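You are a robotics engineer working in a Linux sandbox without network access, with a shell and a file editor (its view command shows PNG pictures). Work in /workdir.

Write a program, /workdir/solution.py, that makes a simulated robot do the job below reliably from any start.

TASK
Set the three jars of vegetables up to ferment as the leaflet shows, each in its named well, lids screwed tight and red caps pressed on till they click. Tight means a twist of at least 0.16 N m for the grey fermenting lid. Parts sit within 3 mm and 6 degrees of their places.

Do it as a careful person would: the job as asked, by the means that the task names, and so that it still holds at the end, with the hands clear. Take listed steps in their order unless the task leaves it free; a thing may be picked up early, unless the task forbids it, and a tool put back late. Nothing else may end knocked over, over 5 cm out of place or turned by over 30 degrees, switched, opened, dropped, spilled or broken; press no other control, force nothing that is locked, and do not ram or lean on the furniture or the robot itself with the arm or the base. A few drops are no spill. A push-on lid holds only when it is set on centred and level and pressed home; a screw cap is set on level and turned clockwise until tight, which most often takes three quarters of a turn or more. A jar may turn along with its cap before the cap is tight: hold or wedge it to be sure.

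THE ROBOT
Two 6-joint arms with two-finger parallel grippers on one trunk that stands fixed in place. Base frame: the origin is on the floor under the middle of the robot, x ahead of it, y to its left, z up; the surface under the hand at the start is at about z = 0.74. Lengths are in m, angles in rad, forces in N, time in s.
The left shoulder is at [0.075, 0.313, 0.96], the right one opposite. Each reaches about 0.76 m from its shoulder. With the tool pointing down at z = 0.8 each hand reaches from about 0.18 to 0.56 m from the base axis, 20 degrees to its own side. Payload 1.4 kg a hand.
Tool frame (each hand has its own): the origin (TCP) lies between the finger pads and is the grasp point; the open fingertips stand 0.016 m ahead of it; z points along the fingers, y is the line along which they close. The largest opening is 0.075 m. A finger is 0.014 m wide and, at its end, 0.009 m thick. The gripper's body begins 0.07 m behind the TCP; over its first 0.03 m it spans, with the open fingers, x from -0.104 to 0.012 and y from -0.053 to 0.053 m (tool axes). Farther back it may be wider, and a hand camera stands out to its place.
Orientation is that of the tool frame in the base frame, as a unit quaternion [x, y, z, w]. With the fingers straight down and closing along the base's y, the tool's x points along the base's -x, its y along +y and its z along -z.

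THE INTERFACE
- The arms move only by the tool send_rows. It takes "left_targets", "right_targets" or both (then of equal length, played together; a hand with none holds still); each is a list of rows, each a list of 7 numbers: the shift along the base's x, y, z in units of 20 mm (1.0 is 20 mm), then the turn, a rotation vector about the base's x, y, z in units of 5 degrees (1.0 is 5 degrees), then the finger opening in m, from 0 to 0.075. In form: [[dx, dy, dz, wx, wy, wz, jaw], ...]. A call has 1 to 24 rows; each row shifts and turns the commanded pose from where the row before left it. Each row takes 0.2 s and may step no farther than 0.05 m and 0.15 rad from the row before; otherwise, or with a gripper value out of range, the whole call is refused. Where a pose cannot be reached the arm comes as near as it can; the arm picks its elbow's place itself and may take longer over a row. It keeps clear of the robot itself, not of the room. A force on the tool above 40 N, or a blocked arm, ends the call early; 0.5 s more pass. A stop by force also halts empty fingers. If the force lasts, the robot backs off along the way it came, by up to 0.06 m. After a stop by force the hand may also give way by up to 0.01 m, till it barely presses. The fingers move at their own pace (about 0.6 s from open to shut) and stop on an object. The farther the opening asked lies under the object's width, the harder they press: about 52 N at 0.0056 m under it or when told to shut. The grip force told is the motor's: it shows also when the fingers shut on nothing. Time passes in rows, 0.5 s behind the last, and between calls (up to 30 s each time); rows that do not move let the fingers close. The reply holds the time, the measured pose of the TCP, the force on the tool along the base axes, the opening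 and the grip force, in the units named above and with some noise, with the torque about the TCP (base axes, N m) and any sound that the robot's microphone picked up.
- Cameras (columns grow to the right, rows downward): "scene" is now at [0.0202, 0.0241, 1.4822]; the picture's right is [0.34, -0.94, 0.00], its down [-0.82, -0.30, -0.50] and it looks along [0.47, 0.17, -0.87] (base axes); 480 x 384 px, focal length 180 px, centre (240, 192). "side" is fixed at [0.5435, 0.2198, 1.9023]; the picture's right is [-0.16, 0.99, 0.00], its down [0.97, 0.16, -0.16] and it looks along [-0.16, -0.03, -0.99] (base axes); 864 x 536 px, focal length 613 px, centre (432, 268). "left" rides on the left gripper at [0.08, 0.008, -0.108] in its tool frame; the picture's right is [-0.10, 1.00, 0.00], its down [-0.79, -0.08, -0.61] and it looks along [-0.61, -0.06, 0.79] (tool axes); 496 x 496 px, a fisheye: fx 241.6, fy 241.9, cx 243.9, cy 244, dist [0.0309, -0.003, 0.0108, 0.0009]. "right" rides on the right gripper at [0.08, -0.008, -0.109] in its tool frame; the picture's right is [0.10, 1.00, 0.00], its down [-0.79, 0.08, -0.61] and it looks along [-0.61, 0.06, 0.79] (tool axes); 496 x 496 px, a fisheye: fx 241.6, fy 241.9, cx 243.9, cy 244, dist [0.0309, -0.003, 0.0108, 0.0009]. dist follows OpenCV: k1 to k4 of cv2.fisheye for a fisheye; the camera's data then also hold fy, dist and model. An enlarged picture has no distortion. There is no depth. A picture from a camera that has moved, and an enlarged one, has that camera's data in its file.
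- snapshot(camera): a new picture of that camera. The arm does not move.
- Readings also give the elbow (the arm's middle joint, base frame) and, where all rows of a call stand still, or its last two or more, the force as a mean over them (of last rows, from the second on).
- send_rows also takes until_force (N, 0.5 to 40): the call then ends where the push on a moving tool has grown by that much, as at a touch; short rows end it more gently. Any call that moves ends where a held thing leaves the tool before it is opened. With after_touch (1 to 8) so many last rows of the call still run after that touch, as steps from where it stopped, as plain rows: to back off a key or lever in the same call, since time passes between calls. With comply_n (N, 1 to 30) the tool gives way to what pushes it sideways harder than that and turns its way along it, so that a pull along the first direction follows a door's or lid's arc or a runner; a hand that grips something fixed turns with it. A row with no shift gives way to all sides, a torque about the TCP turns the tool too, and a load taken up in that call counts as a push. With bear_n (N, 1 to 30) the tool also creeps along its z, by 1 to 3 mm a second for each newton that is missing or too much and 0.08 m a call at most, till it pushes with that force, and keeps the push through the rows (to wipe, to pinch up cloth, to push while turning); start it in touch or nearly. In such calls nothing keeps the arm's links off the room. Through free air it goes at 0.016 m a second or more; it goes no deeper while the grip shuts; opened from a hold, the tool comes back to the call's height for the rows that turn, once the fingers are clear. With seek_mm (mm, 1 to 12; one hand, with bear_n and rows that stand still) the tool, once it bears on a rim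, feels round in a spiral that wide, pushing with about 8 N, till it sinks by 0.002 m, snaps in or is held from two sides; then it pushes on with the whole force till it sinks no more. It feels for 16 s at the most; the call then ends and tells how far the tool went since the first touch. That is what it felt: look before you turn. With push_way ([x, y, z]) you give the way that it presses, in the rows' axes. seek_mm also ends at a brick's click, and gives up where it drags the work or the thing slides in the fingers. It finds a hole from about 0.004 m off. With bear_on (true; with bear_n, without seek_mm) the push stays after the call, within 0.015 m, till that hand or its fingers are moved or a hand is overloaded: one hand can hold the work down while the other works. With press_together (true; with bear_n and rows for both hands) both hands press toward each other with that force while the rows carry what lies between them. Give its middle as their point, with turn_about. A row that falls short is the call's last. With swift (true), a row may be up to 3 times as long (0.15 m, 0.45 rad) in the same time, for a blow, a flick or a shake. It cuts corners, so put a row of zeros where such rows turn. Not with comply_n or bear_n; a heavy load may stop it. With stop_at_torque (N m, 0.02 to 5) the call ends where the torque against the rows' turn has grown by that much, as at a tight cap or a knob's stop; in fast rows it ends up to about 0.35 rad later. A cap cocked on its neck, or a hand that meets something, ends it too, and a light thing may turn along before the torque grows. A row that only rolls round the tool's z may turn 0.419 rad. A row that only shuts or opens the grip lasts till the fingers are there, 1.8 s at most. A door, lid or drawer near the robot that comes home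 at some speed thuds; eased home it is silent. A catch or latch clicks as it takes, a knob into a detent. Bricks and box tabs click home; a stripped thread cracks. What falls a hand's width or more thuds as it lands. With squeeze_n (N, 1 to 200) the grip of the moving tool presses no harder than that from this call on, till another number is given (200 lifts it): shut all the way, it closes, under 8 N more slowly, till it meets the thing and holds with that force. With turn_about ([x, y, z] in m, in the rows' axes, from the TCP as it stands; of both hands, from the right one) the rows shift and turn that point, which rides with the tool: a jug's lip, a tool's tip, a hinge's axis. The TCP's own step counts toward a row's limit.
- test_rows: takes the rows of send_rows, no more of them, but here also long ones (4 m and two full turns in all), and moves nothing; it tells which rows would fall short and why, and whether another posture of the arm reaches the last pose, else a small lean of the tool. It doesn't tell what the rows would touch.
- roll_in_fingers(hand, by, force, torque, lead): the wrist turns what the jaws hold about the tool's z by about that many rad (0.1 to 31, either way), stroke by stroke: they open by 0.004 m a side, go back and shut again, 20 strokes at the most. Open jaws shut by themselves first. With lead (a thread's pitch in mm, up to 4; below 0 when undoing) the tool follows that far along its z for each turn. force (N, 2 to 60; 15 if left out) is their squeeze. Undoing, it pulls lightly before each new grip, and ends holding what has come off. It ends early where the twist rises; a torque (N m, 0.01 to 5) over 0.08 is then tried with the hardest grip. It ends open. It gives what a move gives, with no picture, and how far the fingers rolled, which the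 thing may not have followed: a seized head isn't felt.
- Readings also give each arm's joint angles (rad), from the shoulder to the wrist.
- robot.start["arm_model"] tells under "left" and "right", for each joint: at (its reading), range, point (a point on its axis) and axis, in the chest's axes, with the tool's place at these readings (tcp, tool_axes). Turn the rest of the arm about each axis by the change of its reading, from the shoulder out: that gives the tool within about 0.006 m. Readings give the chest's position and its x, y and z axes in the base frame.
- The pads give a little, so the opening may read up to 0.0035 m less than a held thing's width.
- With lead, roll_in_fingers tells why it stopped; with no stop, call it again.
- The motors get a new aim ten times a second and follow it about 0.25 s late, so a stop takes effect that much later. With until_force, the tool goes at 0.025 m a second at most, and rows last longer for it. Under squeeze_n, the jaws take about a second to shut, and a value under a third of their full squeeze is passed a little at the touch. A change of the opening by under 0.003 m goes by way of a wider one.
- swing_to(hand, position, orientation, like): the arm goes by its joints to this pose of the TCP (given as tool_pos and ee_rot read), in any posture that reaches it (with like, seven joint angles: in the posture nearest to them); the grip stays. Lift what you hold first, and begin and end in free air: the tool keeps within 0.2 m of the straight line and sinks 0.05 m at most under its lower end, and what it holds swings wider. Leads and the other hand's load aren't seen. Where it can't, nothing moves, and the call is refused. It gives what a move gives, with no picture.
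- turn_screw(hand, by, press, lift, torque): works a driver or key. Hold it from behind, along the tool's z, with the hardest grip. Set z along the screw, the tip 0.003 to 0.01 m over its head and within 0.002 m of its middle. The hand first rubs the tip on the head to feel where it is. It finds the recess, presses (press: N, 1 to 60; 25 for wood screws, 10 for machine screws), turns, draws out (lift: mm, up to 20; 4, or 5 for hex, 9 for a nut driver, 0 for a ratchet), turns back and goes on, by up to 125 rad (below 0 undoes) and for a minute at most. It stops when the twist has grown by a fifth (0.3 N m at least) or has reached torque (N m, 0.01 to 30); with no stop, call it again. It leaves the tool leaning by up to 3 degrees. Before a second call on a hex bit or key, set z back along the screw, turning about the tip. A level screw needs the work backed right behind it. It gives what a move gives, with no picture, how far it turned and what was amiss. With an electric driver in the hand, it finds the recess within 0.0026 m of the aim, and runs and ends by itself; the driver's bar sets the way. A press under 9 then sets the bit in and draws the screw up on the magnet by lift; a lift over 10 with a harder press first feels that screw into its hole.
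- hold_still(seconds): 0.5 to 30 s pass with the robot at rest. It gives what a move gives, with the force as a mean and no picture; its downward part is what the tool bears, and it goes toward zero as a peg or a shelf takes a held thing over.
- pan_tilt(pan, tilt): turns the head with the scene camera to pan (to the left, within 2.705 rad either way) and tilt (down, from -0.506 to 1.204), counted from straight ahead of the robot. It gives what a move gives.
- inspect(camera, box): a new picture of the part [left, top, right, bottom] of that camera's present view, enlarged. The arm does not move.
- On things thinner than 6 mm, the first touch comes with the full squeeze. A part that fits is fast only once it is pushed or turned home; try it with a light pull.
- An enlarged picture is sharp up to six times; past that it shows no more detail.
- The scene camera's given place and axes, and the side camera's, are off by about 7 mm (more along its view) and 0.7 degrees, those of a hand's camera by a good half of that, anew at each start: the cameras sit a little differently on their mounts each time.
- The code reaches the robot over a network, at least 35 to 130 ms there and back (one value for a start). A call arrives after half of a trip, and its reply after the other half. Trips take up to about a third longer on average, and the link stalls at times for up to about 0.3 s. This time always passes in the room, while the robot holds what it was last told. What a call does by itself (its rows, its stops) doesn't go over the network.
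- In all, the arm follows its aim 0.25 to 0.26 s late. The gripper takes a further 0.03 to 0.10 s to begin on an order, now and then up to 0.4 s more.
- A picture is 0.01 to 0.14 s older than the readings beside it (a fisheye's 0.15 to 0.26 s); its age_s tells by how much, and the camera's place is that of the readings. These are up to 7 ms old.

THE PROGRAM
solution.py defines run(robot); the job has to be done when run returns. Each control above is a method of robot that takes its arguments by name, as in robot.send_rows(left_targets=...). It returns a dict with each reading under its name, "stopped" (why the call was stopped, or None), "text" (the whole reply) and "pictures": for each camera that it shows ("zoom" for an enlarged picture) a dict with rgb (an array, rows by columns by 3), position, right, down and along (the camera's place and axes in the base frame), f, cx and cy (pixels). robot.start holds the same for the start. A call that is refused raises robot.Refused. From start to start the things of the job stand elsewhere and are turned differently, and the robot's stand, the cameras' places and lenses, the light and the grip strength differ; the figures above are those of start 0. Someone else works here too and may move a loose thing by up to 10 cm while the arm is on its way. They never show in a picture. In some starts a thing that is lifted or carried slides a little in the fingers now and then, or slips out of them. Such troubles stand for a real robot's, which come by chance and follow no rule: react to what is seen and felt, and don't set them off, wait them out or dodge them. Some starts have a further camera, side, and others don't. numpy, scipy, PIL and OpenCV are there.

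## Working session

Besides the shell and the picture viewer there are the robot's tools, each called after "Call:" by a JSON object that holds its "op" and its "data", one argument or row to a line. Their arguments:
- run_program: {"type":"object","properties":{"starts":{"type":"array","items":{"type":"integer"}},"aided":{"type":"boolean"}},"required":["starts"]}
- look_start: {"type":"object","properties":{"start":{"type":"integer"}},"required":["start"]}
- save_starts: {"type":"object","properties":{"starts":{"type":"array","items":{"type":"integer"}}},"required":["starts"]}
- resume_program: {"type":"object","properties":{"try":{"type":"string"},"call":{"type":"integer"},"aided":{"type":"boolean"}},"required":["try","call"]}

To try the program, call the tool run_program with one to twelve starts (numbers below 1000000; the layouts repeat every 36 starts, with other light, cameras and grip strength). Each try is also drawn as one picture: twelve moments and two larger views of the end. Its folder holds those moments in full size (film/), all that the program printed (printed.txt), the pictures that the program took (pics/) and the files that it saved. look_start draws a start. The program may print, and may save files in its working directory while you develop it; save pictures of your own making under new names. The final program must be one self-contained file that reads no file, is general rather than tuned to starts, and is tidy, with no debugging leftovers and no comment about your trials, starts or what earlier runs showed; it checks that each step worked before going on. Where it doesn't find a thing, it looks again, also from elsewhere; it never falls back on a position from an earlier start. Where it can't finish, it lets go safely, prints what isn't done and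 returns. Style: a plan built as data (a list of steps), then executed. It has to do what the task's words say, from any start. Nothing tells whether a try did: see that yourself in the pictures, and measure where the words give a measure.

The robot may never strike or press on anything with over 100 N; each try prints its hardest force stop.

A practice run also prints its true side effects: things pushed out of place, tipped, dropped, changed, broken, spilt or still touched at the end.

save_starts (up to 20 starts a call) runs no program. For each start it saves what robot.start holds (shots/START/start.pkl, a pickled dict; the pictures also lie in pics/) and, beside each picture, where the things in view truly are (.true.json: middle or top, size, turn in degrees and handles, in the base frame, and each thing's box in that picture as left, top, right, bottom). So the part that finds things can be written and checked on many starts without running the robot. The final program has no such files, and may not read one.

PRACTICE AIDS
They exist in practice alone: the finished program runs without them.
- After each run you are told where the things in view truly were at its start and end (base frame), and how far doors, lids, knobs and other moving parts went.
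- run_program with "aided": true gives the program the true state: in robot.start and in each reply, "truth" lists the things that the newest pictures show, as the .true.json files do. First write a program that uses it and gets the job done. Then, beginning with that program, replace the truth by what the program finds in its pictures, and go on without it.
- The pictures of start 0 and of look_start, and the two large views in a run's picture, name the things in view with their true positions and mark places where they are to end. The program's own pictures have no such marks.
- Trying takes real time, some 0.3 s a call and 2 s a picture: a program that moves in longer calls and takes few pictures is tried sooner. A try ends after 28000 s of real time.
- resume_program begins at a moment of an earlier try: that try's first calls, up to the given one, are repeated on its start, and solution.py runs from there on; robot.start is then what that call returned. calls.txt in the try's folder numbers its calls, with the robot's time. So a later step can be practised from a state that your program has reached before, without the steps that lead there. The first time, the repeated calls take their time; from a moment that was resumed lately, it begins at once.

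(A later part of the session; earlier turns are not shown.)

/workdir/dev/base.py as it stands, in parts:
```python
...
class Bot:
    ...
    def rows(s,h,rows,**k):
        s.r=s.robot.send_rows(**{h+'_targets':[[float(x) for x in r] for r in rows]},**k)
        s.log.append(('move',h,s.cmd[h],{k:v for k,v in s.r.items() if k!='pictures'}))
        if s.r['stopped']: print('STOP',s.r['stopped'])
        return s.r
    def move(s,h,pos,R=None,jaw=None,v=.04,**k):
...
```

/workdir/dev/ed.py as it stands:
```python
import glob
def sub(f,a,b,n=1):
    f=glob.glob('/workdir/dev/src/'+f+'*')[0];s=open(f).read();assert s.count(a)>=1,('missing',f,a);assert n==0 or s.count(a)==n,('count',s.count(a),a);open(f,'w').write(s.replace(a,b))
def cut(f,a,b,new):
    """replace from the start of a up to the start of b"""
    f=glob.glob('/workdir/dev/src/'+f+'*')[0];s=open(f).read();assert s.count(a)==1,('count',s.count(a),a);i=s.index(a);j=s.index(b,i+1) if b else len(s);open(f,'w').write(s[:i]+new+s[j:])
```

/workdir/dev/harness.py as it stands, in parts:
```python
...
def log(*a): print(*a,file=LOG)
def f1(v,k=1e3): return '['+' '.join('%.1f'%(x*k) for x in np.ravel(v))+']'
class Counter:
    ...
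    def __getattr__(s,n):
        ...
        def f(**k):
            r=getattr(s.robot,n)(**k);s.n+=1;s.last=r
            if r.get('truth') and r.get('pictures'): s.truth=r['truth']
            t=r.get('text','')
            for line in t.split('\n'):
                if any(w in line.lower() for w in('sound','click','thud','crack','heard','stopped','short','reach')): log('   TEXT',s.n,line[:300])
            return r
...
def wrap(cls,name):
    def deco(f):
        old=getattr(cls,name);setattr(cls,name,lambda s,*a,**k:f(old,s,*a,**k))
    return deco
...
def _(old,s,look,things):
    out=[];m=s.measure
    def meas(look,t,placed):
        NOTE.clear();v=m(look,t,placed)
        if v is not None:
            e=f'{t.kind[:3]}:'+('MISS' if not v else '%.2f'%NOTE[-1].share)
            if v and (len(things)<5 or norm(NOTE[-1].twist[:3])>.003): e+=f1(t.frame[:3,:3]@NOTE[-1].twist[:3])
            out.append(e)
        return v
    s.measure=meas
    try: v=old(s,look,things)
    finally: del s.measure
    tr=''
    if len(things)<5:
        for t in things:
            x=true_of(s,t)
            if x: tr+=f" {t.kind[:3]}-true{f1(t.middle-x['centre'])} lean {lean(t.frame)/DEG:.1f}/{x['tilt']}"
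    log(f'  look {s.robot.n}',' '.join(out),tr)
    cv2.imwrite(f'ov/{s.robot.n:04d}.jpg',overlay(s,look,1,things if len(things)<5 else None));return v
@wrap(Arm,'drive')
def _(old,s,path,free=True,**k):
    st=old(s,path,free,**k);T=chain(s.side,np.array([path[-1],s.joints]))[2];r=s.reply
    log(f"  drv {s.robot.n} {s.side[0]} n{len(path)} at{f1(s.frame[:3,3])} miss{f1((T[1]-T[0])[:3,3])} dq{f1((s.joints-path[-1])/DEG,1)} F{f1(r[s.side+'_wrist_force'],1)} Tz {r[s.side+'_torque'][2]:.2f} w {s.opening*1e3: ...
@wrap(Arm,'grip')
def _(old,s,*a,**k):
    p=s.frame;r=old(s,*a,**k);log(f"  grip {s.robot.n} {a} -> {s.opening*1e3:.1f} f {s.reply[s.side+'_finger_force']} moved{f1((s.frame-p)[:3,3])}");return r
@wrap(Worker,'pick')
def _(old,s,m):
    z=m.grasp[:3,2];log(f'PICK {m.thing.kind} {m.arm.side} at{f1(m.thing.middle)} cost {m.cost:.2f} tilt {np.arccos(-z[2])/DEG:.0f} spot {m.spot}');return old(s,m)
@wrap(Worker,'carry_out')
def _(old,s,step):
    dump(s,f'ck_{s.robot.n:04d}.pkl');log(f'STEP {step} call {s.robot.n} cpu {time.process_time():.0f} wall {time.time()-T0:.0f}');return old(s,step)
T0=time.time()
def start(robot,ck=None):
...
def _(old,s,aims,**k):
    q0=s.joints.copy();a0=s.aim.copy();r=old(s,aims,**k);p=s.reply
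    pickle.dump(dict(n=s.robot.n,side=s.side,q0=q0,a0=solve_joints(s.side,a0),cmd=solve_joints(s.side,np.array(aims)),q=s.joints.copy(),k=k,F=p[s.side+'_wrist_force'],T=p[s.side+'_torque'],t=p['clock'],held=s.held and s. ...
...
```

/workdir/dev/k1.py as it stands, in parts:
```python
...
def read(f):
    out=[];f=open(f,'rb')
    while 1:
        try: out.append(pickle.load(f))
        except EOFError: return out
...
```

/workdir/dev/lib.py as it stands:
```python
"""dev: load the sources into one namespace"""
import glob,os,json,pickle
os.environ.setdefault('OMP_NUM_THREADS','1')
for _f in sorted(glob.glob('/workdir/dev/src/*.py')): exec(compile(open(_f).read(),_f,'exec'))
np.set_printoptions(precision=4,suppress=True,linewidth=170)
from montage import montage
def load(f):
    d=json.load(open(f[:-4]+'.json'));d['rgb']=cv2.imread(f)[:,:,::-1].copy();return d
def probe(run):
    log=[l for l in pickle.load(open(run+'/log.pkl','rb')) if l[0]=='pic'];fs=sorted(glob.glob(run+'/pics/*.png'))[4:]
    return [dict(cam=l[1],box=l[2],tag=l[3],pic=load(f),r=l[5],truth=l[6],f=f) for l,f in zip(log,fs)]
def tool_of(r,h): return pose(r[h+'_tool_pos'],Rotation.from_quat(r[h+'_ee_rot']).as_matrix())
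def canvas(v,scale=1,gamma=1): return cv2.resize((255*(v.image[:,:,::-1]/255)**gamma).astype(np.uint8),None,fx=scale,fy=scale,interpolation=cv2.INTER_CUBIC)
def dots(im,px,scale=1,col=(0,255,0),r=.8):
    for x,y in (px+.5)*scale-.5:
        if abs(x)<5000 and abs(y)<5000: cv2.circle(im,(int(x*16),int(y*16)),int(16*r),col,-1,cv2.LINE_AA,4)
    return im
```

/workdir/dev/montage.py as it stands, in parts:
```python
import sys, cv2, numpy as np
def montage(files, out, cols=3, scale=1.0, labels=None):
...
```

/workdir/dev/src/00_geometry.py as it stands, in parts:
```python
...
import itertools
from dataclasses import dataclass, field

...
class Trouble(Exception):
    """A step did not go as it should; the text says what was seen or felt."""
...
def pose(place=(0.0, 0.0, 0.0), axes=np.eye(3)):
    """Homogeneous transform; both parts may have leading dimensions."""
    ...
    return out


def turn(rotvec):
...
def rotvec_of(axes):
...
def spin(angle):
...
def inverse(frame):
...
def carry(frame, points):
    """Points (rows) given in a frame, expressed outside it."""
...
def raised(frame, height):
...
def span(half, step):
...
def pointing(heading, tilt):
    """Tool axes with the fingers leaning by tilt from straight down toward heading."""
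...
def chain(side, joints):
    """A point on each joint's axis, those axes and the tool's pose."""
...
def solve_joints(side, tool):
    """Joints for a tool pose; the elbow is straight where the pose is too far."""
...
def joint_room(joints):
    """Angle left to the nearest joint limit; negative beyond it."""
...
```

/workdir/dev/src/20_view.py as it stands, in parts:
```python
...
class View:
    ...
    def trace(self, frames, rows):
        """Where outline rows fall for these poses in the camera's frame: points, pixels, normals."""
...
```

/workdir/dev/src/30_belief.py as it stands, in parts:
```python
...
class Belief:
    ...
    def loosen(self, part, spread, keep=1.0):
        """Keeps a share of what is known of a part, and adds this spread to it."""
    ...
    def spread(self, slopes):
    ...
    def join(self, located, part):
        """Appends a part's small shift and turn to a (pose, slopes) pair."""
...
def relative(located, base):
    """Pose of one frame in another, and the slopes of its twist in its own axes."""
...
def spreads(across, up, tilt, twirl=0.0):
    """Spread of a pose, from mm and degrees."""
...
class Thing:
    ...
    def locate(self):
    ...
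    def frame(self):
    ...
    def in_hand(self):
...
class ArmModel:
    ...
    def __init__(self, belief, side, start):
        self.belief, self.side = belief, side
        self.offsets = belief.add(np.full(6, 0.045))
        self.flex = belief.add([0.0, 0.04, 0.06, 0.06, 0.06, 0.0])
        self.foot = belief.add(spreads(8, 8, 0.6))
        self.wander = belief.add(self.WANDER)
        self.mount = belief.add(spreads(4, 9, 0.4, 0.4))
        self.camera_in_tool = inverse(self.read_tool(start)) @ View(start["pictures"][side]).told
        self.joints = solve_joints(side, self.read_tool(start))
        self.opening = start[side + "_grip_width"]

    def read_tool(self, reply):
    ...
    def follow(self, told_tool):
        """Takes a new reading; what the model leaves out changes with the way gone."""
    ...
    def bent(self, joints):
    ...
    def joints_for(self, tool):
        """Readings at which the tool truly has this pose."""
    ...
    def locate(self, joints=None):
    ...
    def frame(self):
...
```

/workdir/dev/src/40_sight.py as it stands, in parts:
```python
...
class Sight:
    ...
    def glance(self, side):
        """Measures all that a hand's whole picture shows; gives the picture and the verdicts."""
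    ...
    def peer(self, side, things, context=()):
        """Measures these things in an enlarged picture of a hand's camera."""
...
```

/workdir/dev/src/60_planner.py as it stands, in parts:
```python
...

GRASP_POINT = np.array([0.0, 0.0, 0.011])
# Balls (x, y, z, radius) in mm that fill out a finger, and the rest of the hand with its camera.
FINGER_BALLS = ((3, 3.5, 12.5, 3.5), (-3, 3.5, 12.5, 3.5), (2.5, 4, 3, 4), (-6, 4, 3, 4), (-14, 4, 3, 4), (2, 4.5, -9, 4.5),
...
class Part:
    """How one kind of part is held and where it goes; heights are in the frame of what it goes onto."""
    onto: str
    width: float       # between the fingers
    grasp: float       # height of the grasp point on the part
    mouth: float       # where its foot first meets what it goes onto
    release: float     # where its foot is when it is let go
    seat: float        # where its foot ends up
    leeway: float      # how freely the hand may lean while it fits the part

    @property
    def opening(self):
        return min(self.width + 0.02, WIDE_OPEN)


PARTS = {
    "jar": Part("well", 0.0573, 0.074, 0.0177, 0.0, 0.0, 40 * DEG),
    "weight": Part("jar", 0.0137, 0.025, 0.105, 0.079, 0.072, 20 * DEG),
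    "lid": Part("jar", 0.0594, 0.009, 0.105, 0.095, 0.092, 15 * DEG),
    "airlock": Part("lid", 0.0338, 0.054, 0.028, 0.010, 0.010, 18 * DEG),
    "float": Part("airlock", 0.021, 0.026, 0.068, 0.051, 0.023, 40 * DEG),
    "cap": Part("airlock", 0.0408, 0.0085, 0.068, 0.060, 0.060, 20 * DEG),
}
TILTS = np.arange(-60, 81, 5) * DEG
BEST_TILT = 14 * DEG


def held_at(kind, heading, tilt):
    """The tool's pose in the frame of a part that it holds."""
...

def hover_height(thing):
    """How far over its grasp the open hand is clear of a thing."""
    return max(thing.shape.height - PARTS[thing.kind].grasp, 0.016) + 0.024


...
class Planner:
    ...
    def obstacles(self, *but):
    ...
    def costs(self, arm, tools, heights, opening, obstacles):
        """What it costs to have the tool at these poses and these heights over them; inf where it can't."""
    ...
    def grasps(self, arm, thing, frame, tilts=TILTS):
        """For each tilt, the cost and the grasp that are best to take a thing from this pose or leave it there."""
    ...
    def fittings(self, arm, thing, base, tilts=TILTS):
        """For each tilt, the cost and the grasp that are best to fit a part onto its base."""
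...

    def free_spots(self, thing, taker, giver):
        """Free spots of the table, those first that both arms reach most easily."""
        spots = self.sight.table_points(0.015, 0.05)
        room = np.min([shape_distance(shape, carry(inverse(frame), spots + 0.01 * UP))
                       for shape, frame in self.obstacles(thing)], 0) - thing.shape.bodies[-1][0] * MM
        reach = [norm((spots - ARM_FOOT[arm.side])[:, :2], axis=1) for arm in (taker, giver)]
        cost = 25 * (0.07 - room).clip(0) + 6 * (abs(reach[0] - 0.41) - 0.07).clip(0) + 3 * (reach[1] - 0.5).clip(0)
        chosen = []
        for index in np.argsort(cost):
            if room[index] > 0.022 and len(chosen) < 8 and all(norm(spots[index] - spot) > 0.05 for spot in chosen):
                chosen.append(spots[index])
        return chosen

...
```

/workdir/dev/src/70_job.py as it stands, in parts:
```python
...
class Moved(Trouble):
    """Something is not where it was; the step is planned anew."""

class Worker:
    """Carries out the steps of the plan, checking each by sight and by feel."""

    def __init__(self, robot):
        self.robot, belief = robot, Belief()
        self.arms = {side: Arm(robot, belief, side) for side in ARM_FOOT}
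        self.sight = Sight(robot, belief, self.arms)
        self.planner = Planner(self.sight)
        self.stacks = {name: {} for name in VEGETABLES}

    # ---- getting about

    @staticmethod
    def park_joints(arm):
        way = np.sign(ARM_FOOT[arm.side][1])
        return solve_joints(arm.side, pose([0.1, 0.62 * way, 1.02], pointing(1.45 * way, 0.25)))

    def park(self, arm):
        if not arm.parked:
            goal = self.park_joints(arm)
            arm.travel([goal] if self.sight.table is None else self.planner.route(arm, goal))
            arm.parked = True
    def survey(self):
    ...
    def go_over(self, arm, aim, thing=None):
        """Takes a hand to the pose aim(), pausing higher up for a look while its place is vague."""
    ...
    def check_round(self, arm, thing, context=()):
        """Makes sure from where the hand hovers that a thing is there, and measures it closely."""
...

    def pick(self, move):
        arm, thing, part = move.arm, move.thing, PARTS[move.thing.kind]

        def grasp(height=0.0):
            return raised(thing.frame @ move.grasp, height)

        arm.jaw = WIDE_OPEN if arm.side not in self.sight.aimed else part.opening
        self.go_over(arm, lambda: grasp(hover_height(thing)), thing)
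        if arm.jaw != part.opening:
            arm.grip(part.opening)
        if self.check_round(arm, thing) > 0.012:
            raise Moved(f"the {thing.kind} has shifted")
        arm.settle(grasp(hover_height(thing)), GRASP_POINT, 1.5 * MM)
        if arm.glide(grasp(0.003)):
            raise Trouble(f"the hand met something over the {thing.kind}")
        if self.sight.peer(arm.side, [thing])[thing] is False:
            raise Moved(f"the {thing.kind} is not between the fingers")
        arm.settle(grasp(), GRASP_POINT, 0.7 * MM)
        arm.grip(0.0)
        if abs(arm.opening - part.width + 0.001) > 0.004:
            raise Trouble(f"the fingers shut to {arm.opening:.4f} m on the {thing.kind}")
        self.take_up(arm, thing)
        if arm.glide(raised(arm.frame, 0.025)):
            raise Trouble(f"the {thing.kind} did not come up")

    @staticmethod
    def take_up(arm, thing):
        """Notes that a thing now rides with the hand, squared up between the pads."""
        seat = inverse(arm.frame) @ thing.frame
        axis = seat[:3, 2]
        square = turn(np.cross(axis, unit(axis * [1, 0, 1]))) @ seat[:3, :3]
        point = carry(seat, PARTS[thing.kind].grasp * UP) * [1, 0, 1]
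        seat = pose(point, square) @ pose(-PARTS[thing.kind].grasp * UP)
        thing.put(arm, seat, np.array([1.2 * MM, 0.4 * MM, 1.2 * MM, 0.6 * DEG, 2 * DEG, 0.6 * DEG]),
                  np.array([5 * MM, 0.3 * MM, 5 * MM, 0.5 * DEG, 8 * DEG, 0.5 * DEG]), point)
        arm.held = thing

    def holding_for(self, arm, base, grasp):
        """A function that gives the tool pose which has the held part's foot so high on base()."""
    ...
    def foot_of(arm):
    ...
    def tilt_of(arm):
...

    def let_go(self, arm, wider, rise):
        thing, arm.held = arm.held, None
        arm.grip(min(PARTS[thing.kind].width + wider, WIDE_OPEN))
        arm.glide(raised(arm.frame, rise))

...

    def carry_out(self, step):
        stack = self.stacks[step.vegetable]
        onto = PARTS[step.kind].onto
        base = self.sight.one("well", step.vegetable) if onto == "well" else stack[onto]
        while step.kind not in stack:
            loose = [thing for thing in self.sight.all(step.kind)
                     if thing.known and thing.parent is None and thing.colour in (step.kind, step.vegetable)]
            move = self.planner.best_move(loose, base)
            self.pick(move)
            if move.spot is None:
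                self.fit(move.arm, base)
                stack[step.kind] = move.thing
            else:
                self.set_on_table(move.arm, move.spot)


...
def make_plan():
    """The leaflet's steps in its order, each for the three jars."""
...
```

```bash
cd /workdir/dev
cat > src/50_arm.py <<'E'
# ---------------------------------------------------------------------------- moving

WIDE_OPEN = 0.075
GRASP_POINT = np.array([0.0, 0.0, 0.011])


class Arm(ArmModel):
    """Drives one arm, leading each joint by as much as friction and weight hold it back."""

    FRICTION = np.array([0.07, 0.15, 0.08, 0.45, 0.45, 0.45]) * DEG
    STIFFNESS = np.array([300.0, 360.0, 360.0, 12.0, 12.0, 8.0])
    SAG_CHANGE = np.array([0.15, 0.3, 0.3, 0.4, 0.3, 0.2]) * DEG
    JITTER = 0.8 * MM

    def __init__(self, robot, belief, side):
        super().__init__(belief, side, robot.start)
        self.robot, self.reply = robot, robot.start
        self.aim = self.read_tool(robot.start)
        self.sag, self.sag_cov = np.zeros(6), np.diag(self.SAG_CHANGE ** 2)
        self.jaw, self.held = WIDE_OPEN, None
        self.aim_lost = self.parked = self.clicked = False

    def send(self, aims):
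        """Sends the commanded pose through these poses."""
        for first in range(0, len(aims), 24):
            poses = np.concatenate([[self.aim], aims[first:first + 24]])
            turns = rotvec_of(poses[1:, :3, :3] @ np.swapaxes(poses[:-1, :3, :3], 1, 2))
            rows = np.c_[np.diff(poses[:, :3, 3], axis=0) / 0.02, turns / (5 * DEG), np.full(len(turns), self.jaw)]
            self.reply = self.robot.send_rows(**{self.side + "_targets": rows.round(7).tolist()})
            self.aim, self.opening = poses[-1], self.reply[self.side + "_grip_width"]
            self.follow(self.read_tool(self.reply))
            self.clicked |= "click" in self.reply["text"].lower()
            if self.reply["stopped"]:
                self.aim, self.aim_lost = chain(self.side, self.joints + self.sag)[2], True
                raise Trouble(f"the {self.side} arm was stopped: {self.reply['stopped']}")

    def grip(self, jaw):
        self.jaw = float(jaw)
        self.send([self.aim])
        self.sag_cov += np.diag(self.SAG_CHANGE ** 2) / 2

    def slopes(self, joints, point):
        """How a point of the tool moves, and the tool turns, with each joint: (..., joint, 6)."""
        points, axes, tool = chain(self.side, joints)
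        return np.concatenate([np.cross(axes, (tool @ [*point, 1])[..., None, :3] - points), axes], -1)

    def paced(self, corners, pace):
        """Joints row by row along these corners, starting and ending gently."""
        corners = np.array([self.joints, *corners])
        fine = np.concatenate([np.linspace(a, b, 12, endpoint=False) for a, b in zip(corners, corners[1:])] + [corners[-1:]])
        shifts = norm(np.diff(chain(self.side, fine)[2][:, :3, 3], axis=0), axis=1)
        rows = np.r_[0, np.cumsum(np.maximum(shifts / pace, abs(np.diff(fine, axis=0)).sum(1) / min(5 * pace, 0.13)))]
        count = int(np.ceil(rows[-1] + 1.5))
        weights = np.minimum(np.minimum(0.45 * np.arange(1, count + 1), 0.25 * np.arange(count, 0, -1) ** 1.3), 1.0)
        while weights.sum() < rows[-1]:
            weights = np.insert(weights, len(weights) // 2, 1.0)
        marks = np.cumsum(weights) / weights.sum() * rows[-1]
        return np.stack([np.interp(marks, rows, column) for column in fine.T], 1)

    def drive(self, path, free=True, press=0.0):
        """Plays joints row by row, pressing straight down with this force (one, or one for each row).

        In free air, what is left over corrects the later commands.
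        """
        start, resting, sense, commands = self.joints, self.joints, np.zeros(6), []
        for joints in path:
            ahead = joints - resting
            moves = (abs(ahead) > 0.25 * self.FRICTION) | (ahead * sense > 1e-5)
            sense, resting = np.where(moves, np.sign(ahead), sense), np.where(moves, joints, resting)
            commands.append(resting + self.sag + self.FRICTION * sense)
        true = np.array(path) + self.bent(np.array(path))
        commands = np.array(commands) - np.reshape(press, (-1, 1)) * self.slopes(true, GRASP_POINT)[..., 2] / self.STIFFNESS
        aimed = solve_joints(self.side, self.aim)
        ramp = np.linspace(aimed, commands[0], int(abs(commands[0] - aimed).sum() / 0.14) + 2)[1:]
        self.parked = False
        self.send(chain(self.side, np.r_[ramp, commands[1:], commands[-1:]])[2])
        if free and self.aim_lost:
            self.aim, self.aim_lost = chain(self.side, self.joints + self.sag + self.FRICTION * sense)[2], False
        elif free:
            self.learn_sag(resting - self.joints, sense != 0, norm(resting - start))

    def learn_sag(self, miss, moved, way):
        jitter = np.linalg.pinv(self.slopes(self.joints, np.zeros(3)).T)[:, :3] * self.JITTER
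        noise = jitter @ jitter.T + np.diag((0.4 * self.FRICTION + ~moved) ** 2)
        self.sag_cov += np.diag(self.SAG_CHANGE ** 2) * min(0.03 + way, 1.0)
        gain = self.sag_cov @ np.linalg.inv(self.sag_cov + noise)
        self.sag += gain @ miss.clip(-0.02, 0.02)
        self.sag_cov -= gain @ self.sag_cov

    def travel(self, corners, pace=0.04):
        self.drive(self.paced(corners, pace))

    def line_to(self, tool):
        """Joints along the straight way to a true tool pose."""
        here = self.frame
        shares = np.linspace(0, 1, 5)[1:, None]
        axes = turn(shares * rotvec_of(tool[:3, :3] @ here[:3, :3].T)) @ here[:3, :3]
        corners = self.joints_for(pose(here[:3, 3] + shares * (tool - here)[:3, 3], axes))
        if joint_room(corners).min() < -0.08:
            raise Trouble(f"the {self.side} arm does not reach")
        return corners

    def glide(self, tool, pace=0.012, free=True):
        """Moves straight to a true tool pose."""
        self.drive(self.paced(self.line_to(tool), pace), free)

    def shift(self, way, point, free=True):
        """Shifts a point of the tool a little with the stiff joints alone; the wrist stays put."""
        slopes = self.slopes(self.joints + self.bent(self.joints), point)[:3, :3]
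        step = np.linalg.solve(slopes @ slopes.T + 0.015 ** 2 * np.eye(3), slopes @ way)
        shares = np.linspace(0, 1, int(norm(way) / 0.004) + 2)[1:, None]
        self.drive(self.joints + shares * np.r_[step, 0, 0, 0], free)

    def settle(self, tool, point, within):
        """Corrects until a point of the tool is where this pose would have it; gives what is left."""
        if norm(rotvec_of(tool[:3, :3] @ self.frame[:3, :3].T)) > 1.2 * DEG:
            self.glide(tool)
        for _ in range(3):
            miss = carry(tool - self.frame, point)
            if norm(miss * [1, 1, 0.6]) < within:
                break
            self.shift(miss, point)
        return norm(carry(tool - self.frame, point))

    def bear(self, force):
        """Presses straight down from where the hand is; no force lets it rest."""
        self.drive([self.joints] * 3, False, np.linspace(force / 2, force, 3))

    def felt(self):
        """The force on the tool and the torque about its grasp point."""
        force = np.array(self.reply[self.side + "_wrist_force"])
        return force, self.reply[self.side + "_torque"] - np.cross(self.frame[:3, :3] @ GRASP_POINT, force)

    def doubt(self, joints, thing):
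        """How far off the tool may be at these joints, against a thing."""
        return np.sqrt(np.trace(self.belief.spread(relative(self.locate(joints), thing.locate())[1][:3])))


E
python3 - <<'E'
from ed import *
sub('60','GRASP_POINT = np.array([0.0, 0.0, 0.011])\n','')
sub('00','from dataclasses import dataclass, field','from dataclasses import dataclass')
sub('60','''    def free_spots(''','''    def stroke(self, arm, lid):
        """The tilt, and the first and last heading, of the widest clockwise turn of the hand on a lid."""
        away = lid.frame[:3, 3] - ARM_FOOT[arm.side]
        headings = np.arctan2(away[1], away[0]) + span(100 * DEG, 10 * DEG)
        tilts = np.radians([14, 20, 8, 26, 32])
        tools = pose(lid.frame[:3, 3]) @ held_at("lid", headings[None], tilts[:, None])
        able = self.costs(arm, tools, np.array([-0.004, 0.003]), WIDE_OPEN, self.obstacles(lid)) < 1.2
        middle = len(headings) // 2
        before, after = able[:, middle:].cumprod(1).sum(1), able[:, middle::-1].cumprod(1).sum(1)
        best = (before + after - 0.3 * abs(tilts - BEST_TILT) / DEG).argmax()
        if before[best] + after[best] < 6:
            raise Trouble("there is no room to turn the lid")
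        return tilts[best], headings[middle + before[best] - 1], headings[middle - after[best] + 1]

    def free_spots(''')
cut('70','    def pick(self','    @staticmethod\n    def take_up','''    def pick(self, move):
        arm, thing, part = move.arm, move.thing, PARTS[move.thing.kind]

        def grasp(height=0.0):
            return raised(thing.frame @ move.grasp, height)

        arm.jaw = WIDE_OPEN if arm.side not in self.sight.aimed else part.opening
        self.go_over(arm, lambda: grasp(hover_height(thing)), thing)
        if arm.jaw != part.opening:
            arm.grip(part.opening)
        if self.check_round(arm, thing) > 0.012:
            raise Moved(f"the {thing.kind} has shifted")
        arm.settle(grasp(hover_height(thing)), GRASP_POINT, 3 * MM)
        arm.glide(grasp(0.002))
        if self.sight.peer(arm.side, [thing])[thing] is False:
            raise Moved(f"the {thing.kind} is not between the fingers")
        arm.settle(grasp(), GRASP_POINT, 1.3 * MM)
        self.take_up(arm, thing)
        arm.glide(raised(arm.frame, 0.025))

''')
sub('70','''    def take_up(arm, thing):
        """Notes that a thing now rides with the hand, squared up between the pads."""
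''','''    def take_up(arm, thing):
        """Shuts the fingers on a thing, which squares it up between the pads."""
        arm.grip(0.0)
        if not fills_grip(arm, thing):
            raise Trouble(f"the fingers shut to {arm.opening:.4f} m on the {thing.kind}")
''')
sub('70','class Worker:','''def fills_grip(arm, thing):
    return abs(arm.opening - PARTS[thing.kind].width + 0.001) < 0.004


def seat_on(thing, base):
    """Where a thing's foot is in the frame of its base."""
    return (inverse(base.frame) @ thing.frame)[:3, 3]


class Worker:''')
cut('70','    def let_go(','    def carry_out(','''    def let_go(self, arm, wider):
        thing, arm.held = arm.held, None
        arm.grip(min(PARTS[thing.kind].width + wider, WIDE_OPEN))

    def set_on_table(self, arm, spot):
        thing = arm.held
        grasp = self.planner.grasps(arm, thing, pose(spot), self.tilt_of(arm))[1][0]
        tool = self.holding_for(arm, lambda: pose(spot), grasp)
        self.go_over(arm, lambda: tool(0.02))
        self.sight.glance(arm.side)
        self.sight.peer(arm.side, [thing])
        arm.glide(tool(0.004))
        arm.settle(tool(0.004), self.foot_of(arm), 3 * MM)
        arm.shift(-(thing.frame[2, 3] - TABLE_Z + 0.0015) * UP, self.foot_of(arm), free=False)
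        self.sight.lay(thing, pose([*thing.frame[:2, 3], TABLE_Z]), 2)
        self.let_go(arm, 0.02)
        arm.glide(raised(arm.frame, hover_height(thing)))
        if not self.sight.peer(arm.side, [thing])[thing]:
            thing.known = False
            raise Moved(f"the {thing.kind} does not stand where it was set")

    # ---- fitting

    def lower_in(self, arm, base, tool):
        """Lines the held part up over the mouth of its base and lowers it in, anew if it catches on the rim."""
        thing, part = arm.held, PARTS[arm.held.kind]
        over, inside = part.mouth + 0.004, max(part.mouth - 0.006, part.release)
        for _ in range(6):
            arm.glide(tool(over))
            for _ in range(3):
                before = tool(over)
                self.sight.peer(arm.side, [base, thing])
                arm.settle(tool(over), self.foot_of(arm), 1.2 * MM)
                if norm(carry(tool(over) - before, self.foot_of(arm))) < 1.5 * MM:
                    break
            arm.shift(carry(tool(inside) - arm.frame, self.foot_of(arm)), self.foot_of(arm), free=False)
            if seat_on(thing, base)[2] < inside + 0.003:
                return arm.glide(tool(part.release), 0.006, free=False)
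        raise Trouble(f"the {thing.kind} does not go onto the {base.kind}")

    def twist(self, arm, angle, press):
        """Turns the held lid clockwise while pressing the jar into its well; gives the twist felt."""
        axis = pose(arm.held.frame[:3, 3])
        angles = np.linspace(0, angle, int(angle / 0.1) + 2)
        tools = raised(axis @ spin(-angles) @ inverse(axis) @ arm.frame, -THREAD_PITCH * angles / (2 * np.pi))
        arm.drive(arm.joints_for(tools), False, press)
        return arm.felt()[1][2]

    def screw_down(self, arm, jar):
        """Turns the lid stroke by stroke until it is tight."""
        lid, turned, firm = arm.held, 0.0, 0
        tilt, first, last = self.planner.stroke(arm, lid)
        arm.bear(8.0)
        while firm < 3:
            if turned > 6 * np.pi:
                raise Trouble("the lid does not get tight")
            across = arm.frame[:3, 1]
            room = (np.arctan2(-across[0], across[1]) - last + 0.5) % (2 * np.pi) - 0.5
            if room < 0.15:
                self.regrip(arm, jar, held_at("lid", first, tilt))
                continue
            angle = min(room, 0.4 if firm else 0.8)
            twist = self.twist(arm, angle, 30.0 if firm or turned > 5 else 15.0)
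            turned, firm = turned + angle, firm + (twist > TIGHT_TWIST)
        arm.bear(0.0)

    def regrip(self, arm, jar, grasp):
        """Lets the lid go, turns the open hand back round it and takes it again."""
        lid = arm.held
        arm.bear(0.0)
        axis = pose(lid.frame[:3, 3])
        self.leave_on(lid, jar, seat_on(lid, jar)[2])
        self.let_go(arm, WIDE_OPEN)
        start = inverse(axis) @ arm.frame
        (tilt, heading), (new_tilt, new_heading) = (tilt_and_heading(frame) for frame in (start, grasp))
        headings = heading + np.linspace(0, (new_heading - heading) % (2 * np.pi), 12)
        arm.travel(arm.joints_for(axis @ held_at("lid", headings, np.linspace(tilt, new_tilt, 12))))
        self.sight.peer(arm.side, [lid])
        arm.settle(pose(lid.frame[:3, 3]) @ grasp, GRASP_POINT, 1.3 * MM)
        self.take_up(arm, lid)

    def leave_on(self, thing, base, height):
        """Takes a part to rest on its base, which may have shifted under it."""
        if base.kind == "jar":
            self.sight.belief.loosen(base.part, spreads(1.2, 0, 0))
        play = PARTS[thing.kind].play
        thing.put(base, pose(height * UP), spreads(*play), spreads(2, 4, 3))

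    def press_home(self, arm, base):
        """Presses a cap on, harder and harder, until it clicks."""
        for force in (8.0, 14.0, 20.0, 26.0, 32.0):
            if not arm.clicked:
                arm.bear(force)
        arm.bear(0.0)
        if not arm.clicked:
            raise Trouble("the cap does not click")

    def fit(self, arm, base):
        thing, part = arm.held, PARTS[arm.held.kind]
        grasp = self.planner.fittings(arm, thing, base, self.tilt_of(arm))[1][0]
        tool = self.holding_for(arm, lambda: base.frame, grasp)
        self.go_over(arm, lambda: tool(part.mouth + 0.025), base)
        self.check_round(arm, base)
        arm.clicked = False
        self.lower_in(arm, base, tool)
        if thing.kind == "lid":
            self.screw_down(arm, base)
        elif thing.kind == "cap":
            self.press_home(arm, base)
        elif part.press:
            arm.bear(part.press)
            arm.bear(0.0)
        else:
            arm.settle(tool(part.release), self.foot_of(arm), 0.8 * MM)
        self.leave_on(thing, base, part.seat)
        self.let_go(arm, part.wider)
        arm.glide(raised(arm.frame, hover_height(thing) + 0.01))
        self.sight.peer(arm.side, [thing], [base])

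''')
sub('60','''    leeway: float      # how freely the hand may lean while it fits the part
''','''    leeway: float      # how freely the hand may lean while it fits the part
    press: float       # force that seats it; none if it is let go just over its place
    wider: float       # how far the fingers open to let it go
    play: tuple        # how closely it then sits: across and up in mm, tilt in degrees
''')
cut('60','PARTS = {','TILTS =','''PARTS = {
    "jar": Part("well", 0.0573, 0.074, 0.0177, 0.0, 0.0, 40 * DEG, 4.0, 0.015, (1.2, 0.3, 0.2)),
    "weight": Part("jar", 0.0137, 0.025, 0.105, 0.076, 0.072, 20 * DEG, 0.0, 0.005, (1.0, 2.0, 1.0)),
    "lid": Part("jar", 0.0594, 0.009, 0.105, 0.095, 0.092, 15 * DEG, 8.0, 0.015, (0.4, 1.0, 0.4)),
    "airlock": Part("lid", 0.0338, 0.054, 0.028, 0.013, 0.010, 18 * DEG, 15.0, 0.015, (0.5, 2.0, 1.5)),
    "float": Part("airlock", 0.021, 0.026, 0.068, 0.051, 0.023, 40 * DEG, 0.0, 0.008, (1.2, 2.0, 2.0)),
    "cap": Part("airlock", 0.0408, 0.0085, 0.068, 0.064, 0.060, 20 * DEG, 8.0, 0.015, (0.5, 2.0, 1.0)),
}
THREAD_PITCH = 0.003
TIGHT_TWIST = 0.28     # as read, with the wrist's own friction in it
''')
sub('60','def hover_height(','''def tilt_and_heading(tool):
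    """What pointing() would need to give these tool axes."""
    return np.arctan2(-tool[2, 0], -tool[2, 2]), np.arctan2(-tool[0, 1], tool[1, 1])


def hover_height(''')
sub('70','''            across = arm.frame[:3, 1]
            room = (np.arctan2(-across[0], across[1]) - last + 0.5) % (2 * np.pi) - 0.5
''','''            room = (tilt_and_heading(arm.frame)[1] - last + 0.5) % (2 * np.pi) - 0.5
''')
E
python3 - <<'E'
import sys;sys.path.insert(0,'/workdir/dev')
from lib import *
print(np.array(tilt_and_heading(held_at('lid',np.array(1.0),np.array(.3)))))
s=open('/workdir/dev/harness.py').read()
a=s.index("@wrap(Arm,'drive')");b=s.index("@wrap(Arm,'grip')")
s=s[:a]+'''@wrap(Arm,'drive')
def _(old,s,path,free=True,press=0.):
    try: old(s,path,free,press)
    finally:
        T=chain(s.side,np.array([path[-1],s.joints]))[2];r=s.reply;h=''
        if s.held and not free:
            x=tru_(s.robot,s.held);h=f' foot {s.held.frame[2,3]*1e3:.1f} true {x}'
            if s.held.kind=='lid': h+=' jar %s'%(tru_(s.robot,s.held,'jar',.08),)
        log(f"  drv {s.robot.n} {s.side[0]} n{len(path)} at{f1(s.frame[:3,3])} miss{f1((T[1]-T[0])[:3,3])} F{f1(r[s.side+'_wrist_force'],1)} Tz {s.felt()[1][2]:.2f} w {s.opening*1e3:.1f}",'' if free else f'p{np.max(press):.0f}',h)
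def tru_(robot,thing,kind=None,d=.03):
    c=[x for x in (robot.last or {}).get('truth') or [] if x['name'].split()[-1]==(kind or thing.kind) and norm(np.array(x['centre'])-thing.middle)<d]
    c.sort(key=lambda x:norm(np.array(x['centre'])-thing.middle))
    return c and ' '.join('%.0f'%v for v in (*np.array(c[0]['centre'])*1e3,c[0]['yaw'],c[0]['tilt']))
'''+s[b:]
s=s.replace("    q0=s.joints.copy();a0=s.aim.copy();r=old(s,aims,**k);p=s.reply","    q0=s.joints.copy();a0=s.aim.copy();r=old(s,aims,**k);p=s.reply")
s=s.replace("if any(w in line.lower() for w in('sound','click','thud','crack','heard','stopped','short','reach')): log(","if any(w in line.lower() for w in('sound','click','thud','crack','heard','stopped','short','reach','left the')): log(")
s=s.replace("""if x: tr+=f" {t.kind[:3]}-true""","""if x: tr+=f" {t.kind[:3]}{'*' if t.in_hand() else ''}-true""")
open('/workdir/dev/harness.py','w').write(s)
E
cat > x1.py <<'E'
import sys; sys.path.insert(0,'/workdir/dev')
from harness import *
def run(robot):
    W=start(robot)
    try:
        W.survey()
        for step in make_plan(): W.carry_out(step)
    except Exception as e: log(traceback.format_exc());print(repr(e))
E
cp x1.py ../solution.py
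```

```text
[0.3 1. ]
```

```bash
cd /workdir/dev; cat > x1.py <<'E'
import sys; sys.path.insert(0,'/workdir/dev')
from harness import *
CK='/workdir/runs/012_start5/ck_0194.pkl'
def run(robot):
    W=start(robot,CK if robot.start['clock']>0 else None)
    try:
        if robot.start['clock']==0: W.survey()
        for a in W.arms.values():
            if not hasattr(a,'sag_cov'): a.sag_cov=np.diag(a.SAG_CHANGE**2);a.clicked=False
        for step in make_plan(): W.carry_out(step)
    except Exception as e: log(traceback.format_exc());print(repr(e))
E
cp x1.py ../solution.py
```

```text
(no output)
```

Call:
{"op": "resume_program", "data": {
  "try": "012_start5",
  "call": 194,
  "aided": true
}}

```text
start 5: the program ran to its end; ended at 503 s after 99 calls; force stops 0; side effects: none; picture: runs/015_start5/film.png
truly, at the start (base frame, m): fermenting jar stand middle [0.359, 0.192, 0.754], turned -89.0 degrees; kraut jar middle [0.3, 0.587, 0.792], turned 154.0 degrees; stoneware weight middle [0.293, 0.463, 0.755], turned 65.0 degrees; clear airlock middle [0.395, -0.081, 0.757], turned -98.0 degrees; yellow airlock float middle [0.388, -0.121, 0.755], turned 95.0 degrees; beet jar middle [0.53, 0.641, 0.792], turned 72.0 degrees; stoneware weight middle [0.371, 0.685, 0.755], turned -158.0 degrees; clear airlock middle [0.407, -0.272, 0.774], turned 39.0 degrees; yellow airlock float middle [0.248, -0.121, 0.755], turned 175.0 degrees; carrot jar middle [0.412, 0.533, 0.792], turned 104.0 degrees; stoneware weight middle [0.292, 0.388, 0.755], turned -153.0 degrees; clear airlock middle [0.311, -0.171, 0.774], turned -158.0 degrees; yellow airlock float middle [0.517, -0.267, 0.755], turned 55.0 degrees; grey fermenting lid middle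 [0.413, 0.41, 0.754], turned -54.0 degrees; red airlock cap middle [0.262, 0.056, 0.746], turned -11.0 degrees; grey fermenting lid middle [0.479, 0.192, 0.754], turned 34.0 degrees
truly, at the end (base frame, m): fermenting jar stand middle [0.359, 0.192, 0.754], turned -89.0 degrees; kraut jar middle [0.356, 0.29, 0.802], turned 35.0 degrees; stoneware weight middle [0.361, 0.191, 0.837], turned -48.0 degrees; clear airlock middle [0.395, -0.081, 0.757], turned -98.0 degrees; yellow airlock float middle [0.388, -0.121, 0.755], turned 95.0 degrees; beet jar middle [0.361, 0.19, 0.802], turned -33.0 degrees; stoneware weight middle [0.36, 0.094, 0.837], turned 109.0 degrees; clear airlock middle [0.407, -0.272, 0.774], turned 39.0 degrees; yellow airlock float middle [0.248, -0.121, 0.755], turned 175.0 degrees; carrot jar middle [0.361, 0.094, 0.802], turned 35.0 degrees; stoneware weight middle [0.357, 0.291, 0.837], turned 126.0 degrees; clear airlock middle [0.311, -0.171, 0.774], turned -158.0 degrees; yellow airlock float middle [0.517, -0.267, 0.755], turned 55.0 degrees; grey fermenting lid middle [0.356, 0.29, 0.856], turned -132.0 degrees; red airlock cap middle [0.262, 0.056, 0.746], turned -11.0 degrees; grey fermenting lid middle [0.456, 0.142, 0.754], turned 32.0 degrees
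Moved('the lid is not where it was')
```

```bash
cd /workdir; cat runs/015_start5/log.txt | cut -c1-200 | sed -n '12,75p'; tail -22 runs/015_start5/log.txt | cut -c1-200 | grep -v '^    \|File'
```

```text
  drv 198 l n1 at[409.0 406.3 801.9] miss[-1.6 -1.1 -0.4] F[-1.6 -0.1 0.5] Tz 0.01 w 74.4  
  drv 199 l n7 at[412.4 407.2 761.9] miss[1.9 -0.3 0.5] F[0.9 -0.3 1.0] Tz -0.02 w 74.4  
  look 200 lid:0.82[0.4 -0.3 0.1]  lid-true[0.3 -2.1 -0.3] lean 0.1/0
  drv 201 l n1 at[411.1 408.0 759.5] miss[0.5 0.5 -0.0] F[-2.4 -0.8 0.1] Tz 0.00 w 74.4  
  grip 202 (0.0,) -> 58.7 f 54.1 moved[-0.1 -0.1 -0.1]
  drv 203 l n5 at[411.4 407.0 782.2] miss[0.4 -1.0 -2.2] F[0.9 0.2 -1.6] Tz 0.02 w 58.7  
  drv 204 l n23 at[351.4 288.8 902.0] miss[-0.1 -1.4 1.6] F[0.3 0.5 2.0] Tz -0.08 w 58.7  
  look 205 lid:0.84 wei:0.56 jar:0.73 wei:0.75 jar:0.95 wel:0.87 wel:0.91 sta:0.74 wei:0.68 jar:0.52 wel:0.62 cap:0.94 lid:0.79 air:0.54 
  look 206 jar:0.71[-0.6 0.6 0.6] lid:0.86[0.3 0.1 -0.0]  jar-true[-1.8 -1.4 1.7] lean 0.5/0 lid*-true[-0.4 -2.4 -0.9] lean 1.2/1
  drv 207 l n6 at[351.1 290.0 878.7] miss[0.2 -0.6 -0.8] F[-0.4 -0.4 1.3] Tz 0.00 w 58.7  
  look 208 lid:0.85[0.1 0.0 0.0]  jar-true[-1.8 -1.4 1.7] lean 0.5/0 lid*-true[-0.2 -0.2 -0.7] lean 0.3/0
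  drv 209 l n3 at[356.1 291.7 872.2] miss[4.6 0.9 2.7] F[-1.4 0.1 8.3] Tz 0.01 w 58.7 p0  foot 852.9 true 359 292 868 -72 2 jar 359 292 804 94 3
  drv 210 l n6 at[351.9 290.5 866.0] miss[0.9 -0.2 0.6] F[3.2 0.3 1.8] Tz 0.02 w 58.7 p0  foot 846.7 true 355 292 861 -72 1 jar 356 292 803 94 1
  drv 211 l n3 at[351.4 290.4 865.5] miss[-0.5 -0.1 -0.5] F[2.9 -0.6 5.5] Tz 0.00 w 58.7 p8  foot 846.2 true 354 292 861 -72 2 jar 356 292 803 94 1
  drv 212 l n10 at[352.4 292.9 863.8] miss[0.0 0.5 -1.0] F[0.3 -0.6 14.2] Tz 0.10 w 58.7 p15  foot 844.5 true 355 292 860 -118 1 jar 356 292 803 93 1
  drv 213 l n10 at[355.2 293.0 862.8] miss[0.6 -0.5 -0.5] F[0.5 -0.1 14.1] Tz 0.05 w 58.7 p15  foot 843.5 true 356 292 859 -163 1 jar 356 292 803 92 1
  drv 214 l n3 at[356.1 292.7 863.9] miss[0.9 -0.3 1.1] F[-0.8 -0.4 2.5] Tz 0.00 w 58.7 p0  foot 844.6 true 356 292 859 -163 1 jar 356 292 803 92 0
  grip 215 (0.075,) -> 75.0 f 0.1 moved[-0.0 0.0 0.2]
  drv 217 l n40 at[356.1 287.9 864.8] miss[0.1 0.8 0.6] F[-0.5 -0.2 0.5] Tz -0.02 w 75.0  
  look 218 lid:0.78[0.4 -0.0 0.1]  lid-true[-1.8 -0.6 -0.4] lean 0.4/0
  grip 219 (0.0,) -> 57.8 f 53.8 moved[-0.6 -0.4 0.3]
  drv 220 l n10 at[352.9 286.5 863.2] miss[-0.1 -0.8 -1.3] F[2.4 1.0 13.2] Tz 0.05 w 57.8 p15  foot 843.2 true 356 291 859 152 0 jar 357 291 803 92 0
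  drv 221 l n10 at[352.2 289.1 862.4] miss[0.6 0.6 -0.4] F[1.3 0.0 14.3] Tz 0.07 w 57.8 p15  foot 842.5 true 357 291 858 106 0 jar 357 291 802 91 0
  drv 222 l n10 at[352.7 290.9 861.6] miss[0.1 -0.7 -0.5] F[-1.0 0.4 16.5] Tz 0.08 w 57.8 p15  foot 841.6 true 357 291 858 61 0 jar 357 291 802 91 0
  drv 223 l n10 at[354.8 291.9 861.6] miss[-0.1 -0.3 0.4] F[-1.2 -0.4 14.6] Tz 0.05 w 57.8 p15  foot 841.6 true 357 291 857 16 0 jar 357 291 802 91 0
  drv 224 l n5 at[355.9 292.8 861.1] miss[0.1 0.9 -0.3] F[1.0 0.5 16.8] Tz 0.07 w 57.8 p15  foot 841.1 true 357 291 857 -3 0 jar 357 291 802 91 0
  drv 225 l n3 at[356.5 292.4 862.2] miss[0.6 -0.4 1.1] F[0.9 0.0 4.3] Tz 0.03 w 57.8 p0  foot 842.3 true 357 291 857 -3 0 jar 357 291 802 91 0
  grip 226 (0.075,) -> 74.8 f 0.1 moved[-0.2 0.0 -0.1]
  drv 228 l n41 at[355.4 285.9 861.8] miss[-1.0 -0.6 -0.2] F[-1.0 0.0 0.0] Tz -0.00 w 74.8  
  look 229 lid:0.77[0.2 -0.4 0.2]  lid-true[-1.1 -1.0 -0.8] lean 0.4/0
  drv 230 l n1 at[356.0 287.2 862.0] miss[-0.3 -0.2 0.1] F[-1.9 -0.2 0.1] Tz -0.02 w 74.8  
  grip 231 (0.0,) -> 57.3 f 54.4 moved[-0.0 -0.5 -0.0]
  drv 232 l n10 at[351.4 287.4 858.9] miss[-2.2 0.3 -2.8] F[0.2 -0.4 23.3] Tz 0.05 w 57.3 p30  foot 839.2 true 357 291 856 -48 0 jar 357 291 802 90 0
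  drv 233 l n10 at[347.5 288.8 857.3] miss[-2.5 -0.5 -1.3] F[-0.2 -0.2 24.8] Tz 0.36 w 57.3 p30  foot 837.5 true 355 291 856 -91 0 jar 355 291 802 76 0
  drv 234 l n6 at[347.0 289.1 856.5] miss[-0.4 -0.9 -0.6] F[-0.6 0.4 22.5] Tz 0.37 w 57.3 p30  foot 836.7 true 355 291 856 -111 0 jar 355 291 802 56 0
  drv 235 l n6 at[347.7 289.4 855.1] miss[0.3 -0.8 -1.3] F[-1.1 0.9 25.3] Tz 0.37 w 57.3 p30  foot 835.3 true 356 290 856 -132 0 jar 356 290 802 35 0
  drv 236 l n3 at[351.9 290.7 860.1] miss[4.3 1.3 5.0] F[-3.0 0.4 10.9] Tz 0.01 w 57.3 p0  foot 840.3 true 356 290 856 -132 0 jar 356 290 802 35 0
  grip 237 (0.0744,) -> 74.7 f 0.1 moved[-1.0 -0.7 -1.5]
  drv 238 l n10 at[349.9 290.0 911.2] miss[-1.1 -0.0 -0.1] F[0.1 0.4 -1.4] Tz -0.02 w 74.7  
  look 239 lid:0.79[-0.6 -0.5 -0.2]  jar-true[-0.4 -0.6 1.6] lean 0.4/0 lid-true[-0.6 -0.9 0.6] lean 0.2/0
STEP Step(kind='lid', vegetable='beet') call 239 cpu 10 wall 365
PICK lid left at[470.8 67.6 753.9] cost 0.09 tilt 15 spot None
  drv 240 l n19 at[470.9 69.1 803.7] miss[1.9 -0.7 1.7] F[-0.8 1.1 0.8] Tz 0.02 w 74.7  
  look 241 lid:0.94 sta:0.87 wel:0.80 lid:0.87 cap:0.50 air:0.49 air:0.63 
  look 242 lid:0.83[-0.2 0.3 0.5] 
  drv 243 l n6 at[467.4 69.9 760.7] miss[-1.9 0.4 -1.0] F[-1.3 1.6 1.4] Tz 0.00 w 74.7  
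  look 244 lid:0.83[0.6 0.5 0.3] 
  drv 245 l n1 at[470.7 69.8 760.5] miss[1.4 0.1 0.8] F[-3.9 1.4 1.4] Tz 0.01 w 74.7  
  drv 246 l n1 at[470.8 68.6 760.5] miss[1.4 -1.1 0.8] F[0.7 0.3 0.6] Tz -0.00 w 74.7  
  drv 247 l n1 at[471.1 69.4 760.6] miss[1.7 -0.3 0.9] F[-0.7 -1.0 0.3] Tz 0.00 w 74.7  
  grip 248 (0.0,) -> 58.4 f 53.5 moved[0.3 -0.5 0.1]
  drv 249 l n5 at[470.6 69.0 782.6] miss[-0.9 0.2 -3.1] F[0.4 -0.3 -1.3] Tz -0.00 w 58.4  
  drv 250 l n23 at[357.3 191.0 901.5] miss[-0.3 -0.1 -0.2] F[0.4 -0.4 0.2] Tz -0.01 w 58.4  
  look 251 lid:0.83 lid:0.91 wei:0.83 jar:0.74 wei:0.61 wel:0.93 wel:0.84 sta:0.75 jar:0.77 wel:0.87 cap:0.95 lid:0.85 flo:0.96 flo:0.65 air:0.65 air:0.73 
  look 252 jar:0.71[-1.0 0.3 1.1] lid:0.90[0.3 -0.2 -0.0]  jar-true[-2.0 -1.3 1.6] lean 0.2/0
  drv 253 l n5 at[356.7 190.5 881.9] miss[0.4 -1.4 1.5] F[-1.4 0.3 0.3] Tz 0.03 w 58.4  
  look 254 lid:0.88[0.0 -0.0 0.0]  jar-true[-2.0 -1.3 1.6] lean 0.2/0
  drv 255 l n1 at[355.8 192.5 880.4] miss[-0.6 0.7 -0.1] F[-0.3 -0.4 0.8] Tz 0.04 w 58.4  
  drv 256 l n3 at[357.8 191.0 873.7] miss[0.9 -0.8 3.2] F[-3.0 0.3 7.6] Tz 0.01 w 58.4 p0  foot 853.2 true [] jar 362 191 803 24 2
  drv 257 l n3 at[355.9 192.4 879.5] miss[-0.4 0.5 -1.0] F[1.3 -1.5 -0.4] Tz 0.00 w 58.4  
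  look 258 lid:0.87[0.7 -0.4 0.2]  jar-true[-2.0 -1.3 1.6] lean 0.2/0
  drv 259 l n6 at[356.9 191.6 880.6] miss[0.0 -0.0 0.2] F[-2.3 2.0 -1.0] Tz -0.01 w 58.4  
  drv 260 l n3 at[358.5 190.4 870.1] miss[1.1 -1.1 -0.3] F[-3.2 0.7 -0.1] Tz -0.01 w 58.4 p0  foot 849.8 true [] jar 360 192 802 24 0
  drv 261 l n7 at[356.9 190.7 866.9] miss[0.0 -0.8 0.5] F[2.2 -1.6 2.0] Tz -0.04 w 58.4 p0  foot 846.5 true [] jar 359 193 803 24 0
lib.Moved: the lid is not where it was
```

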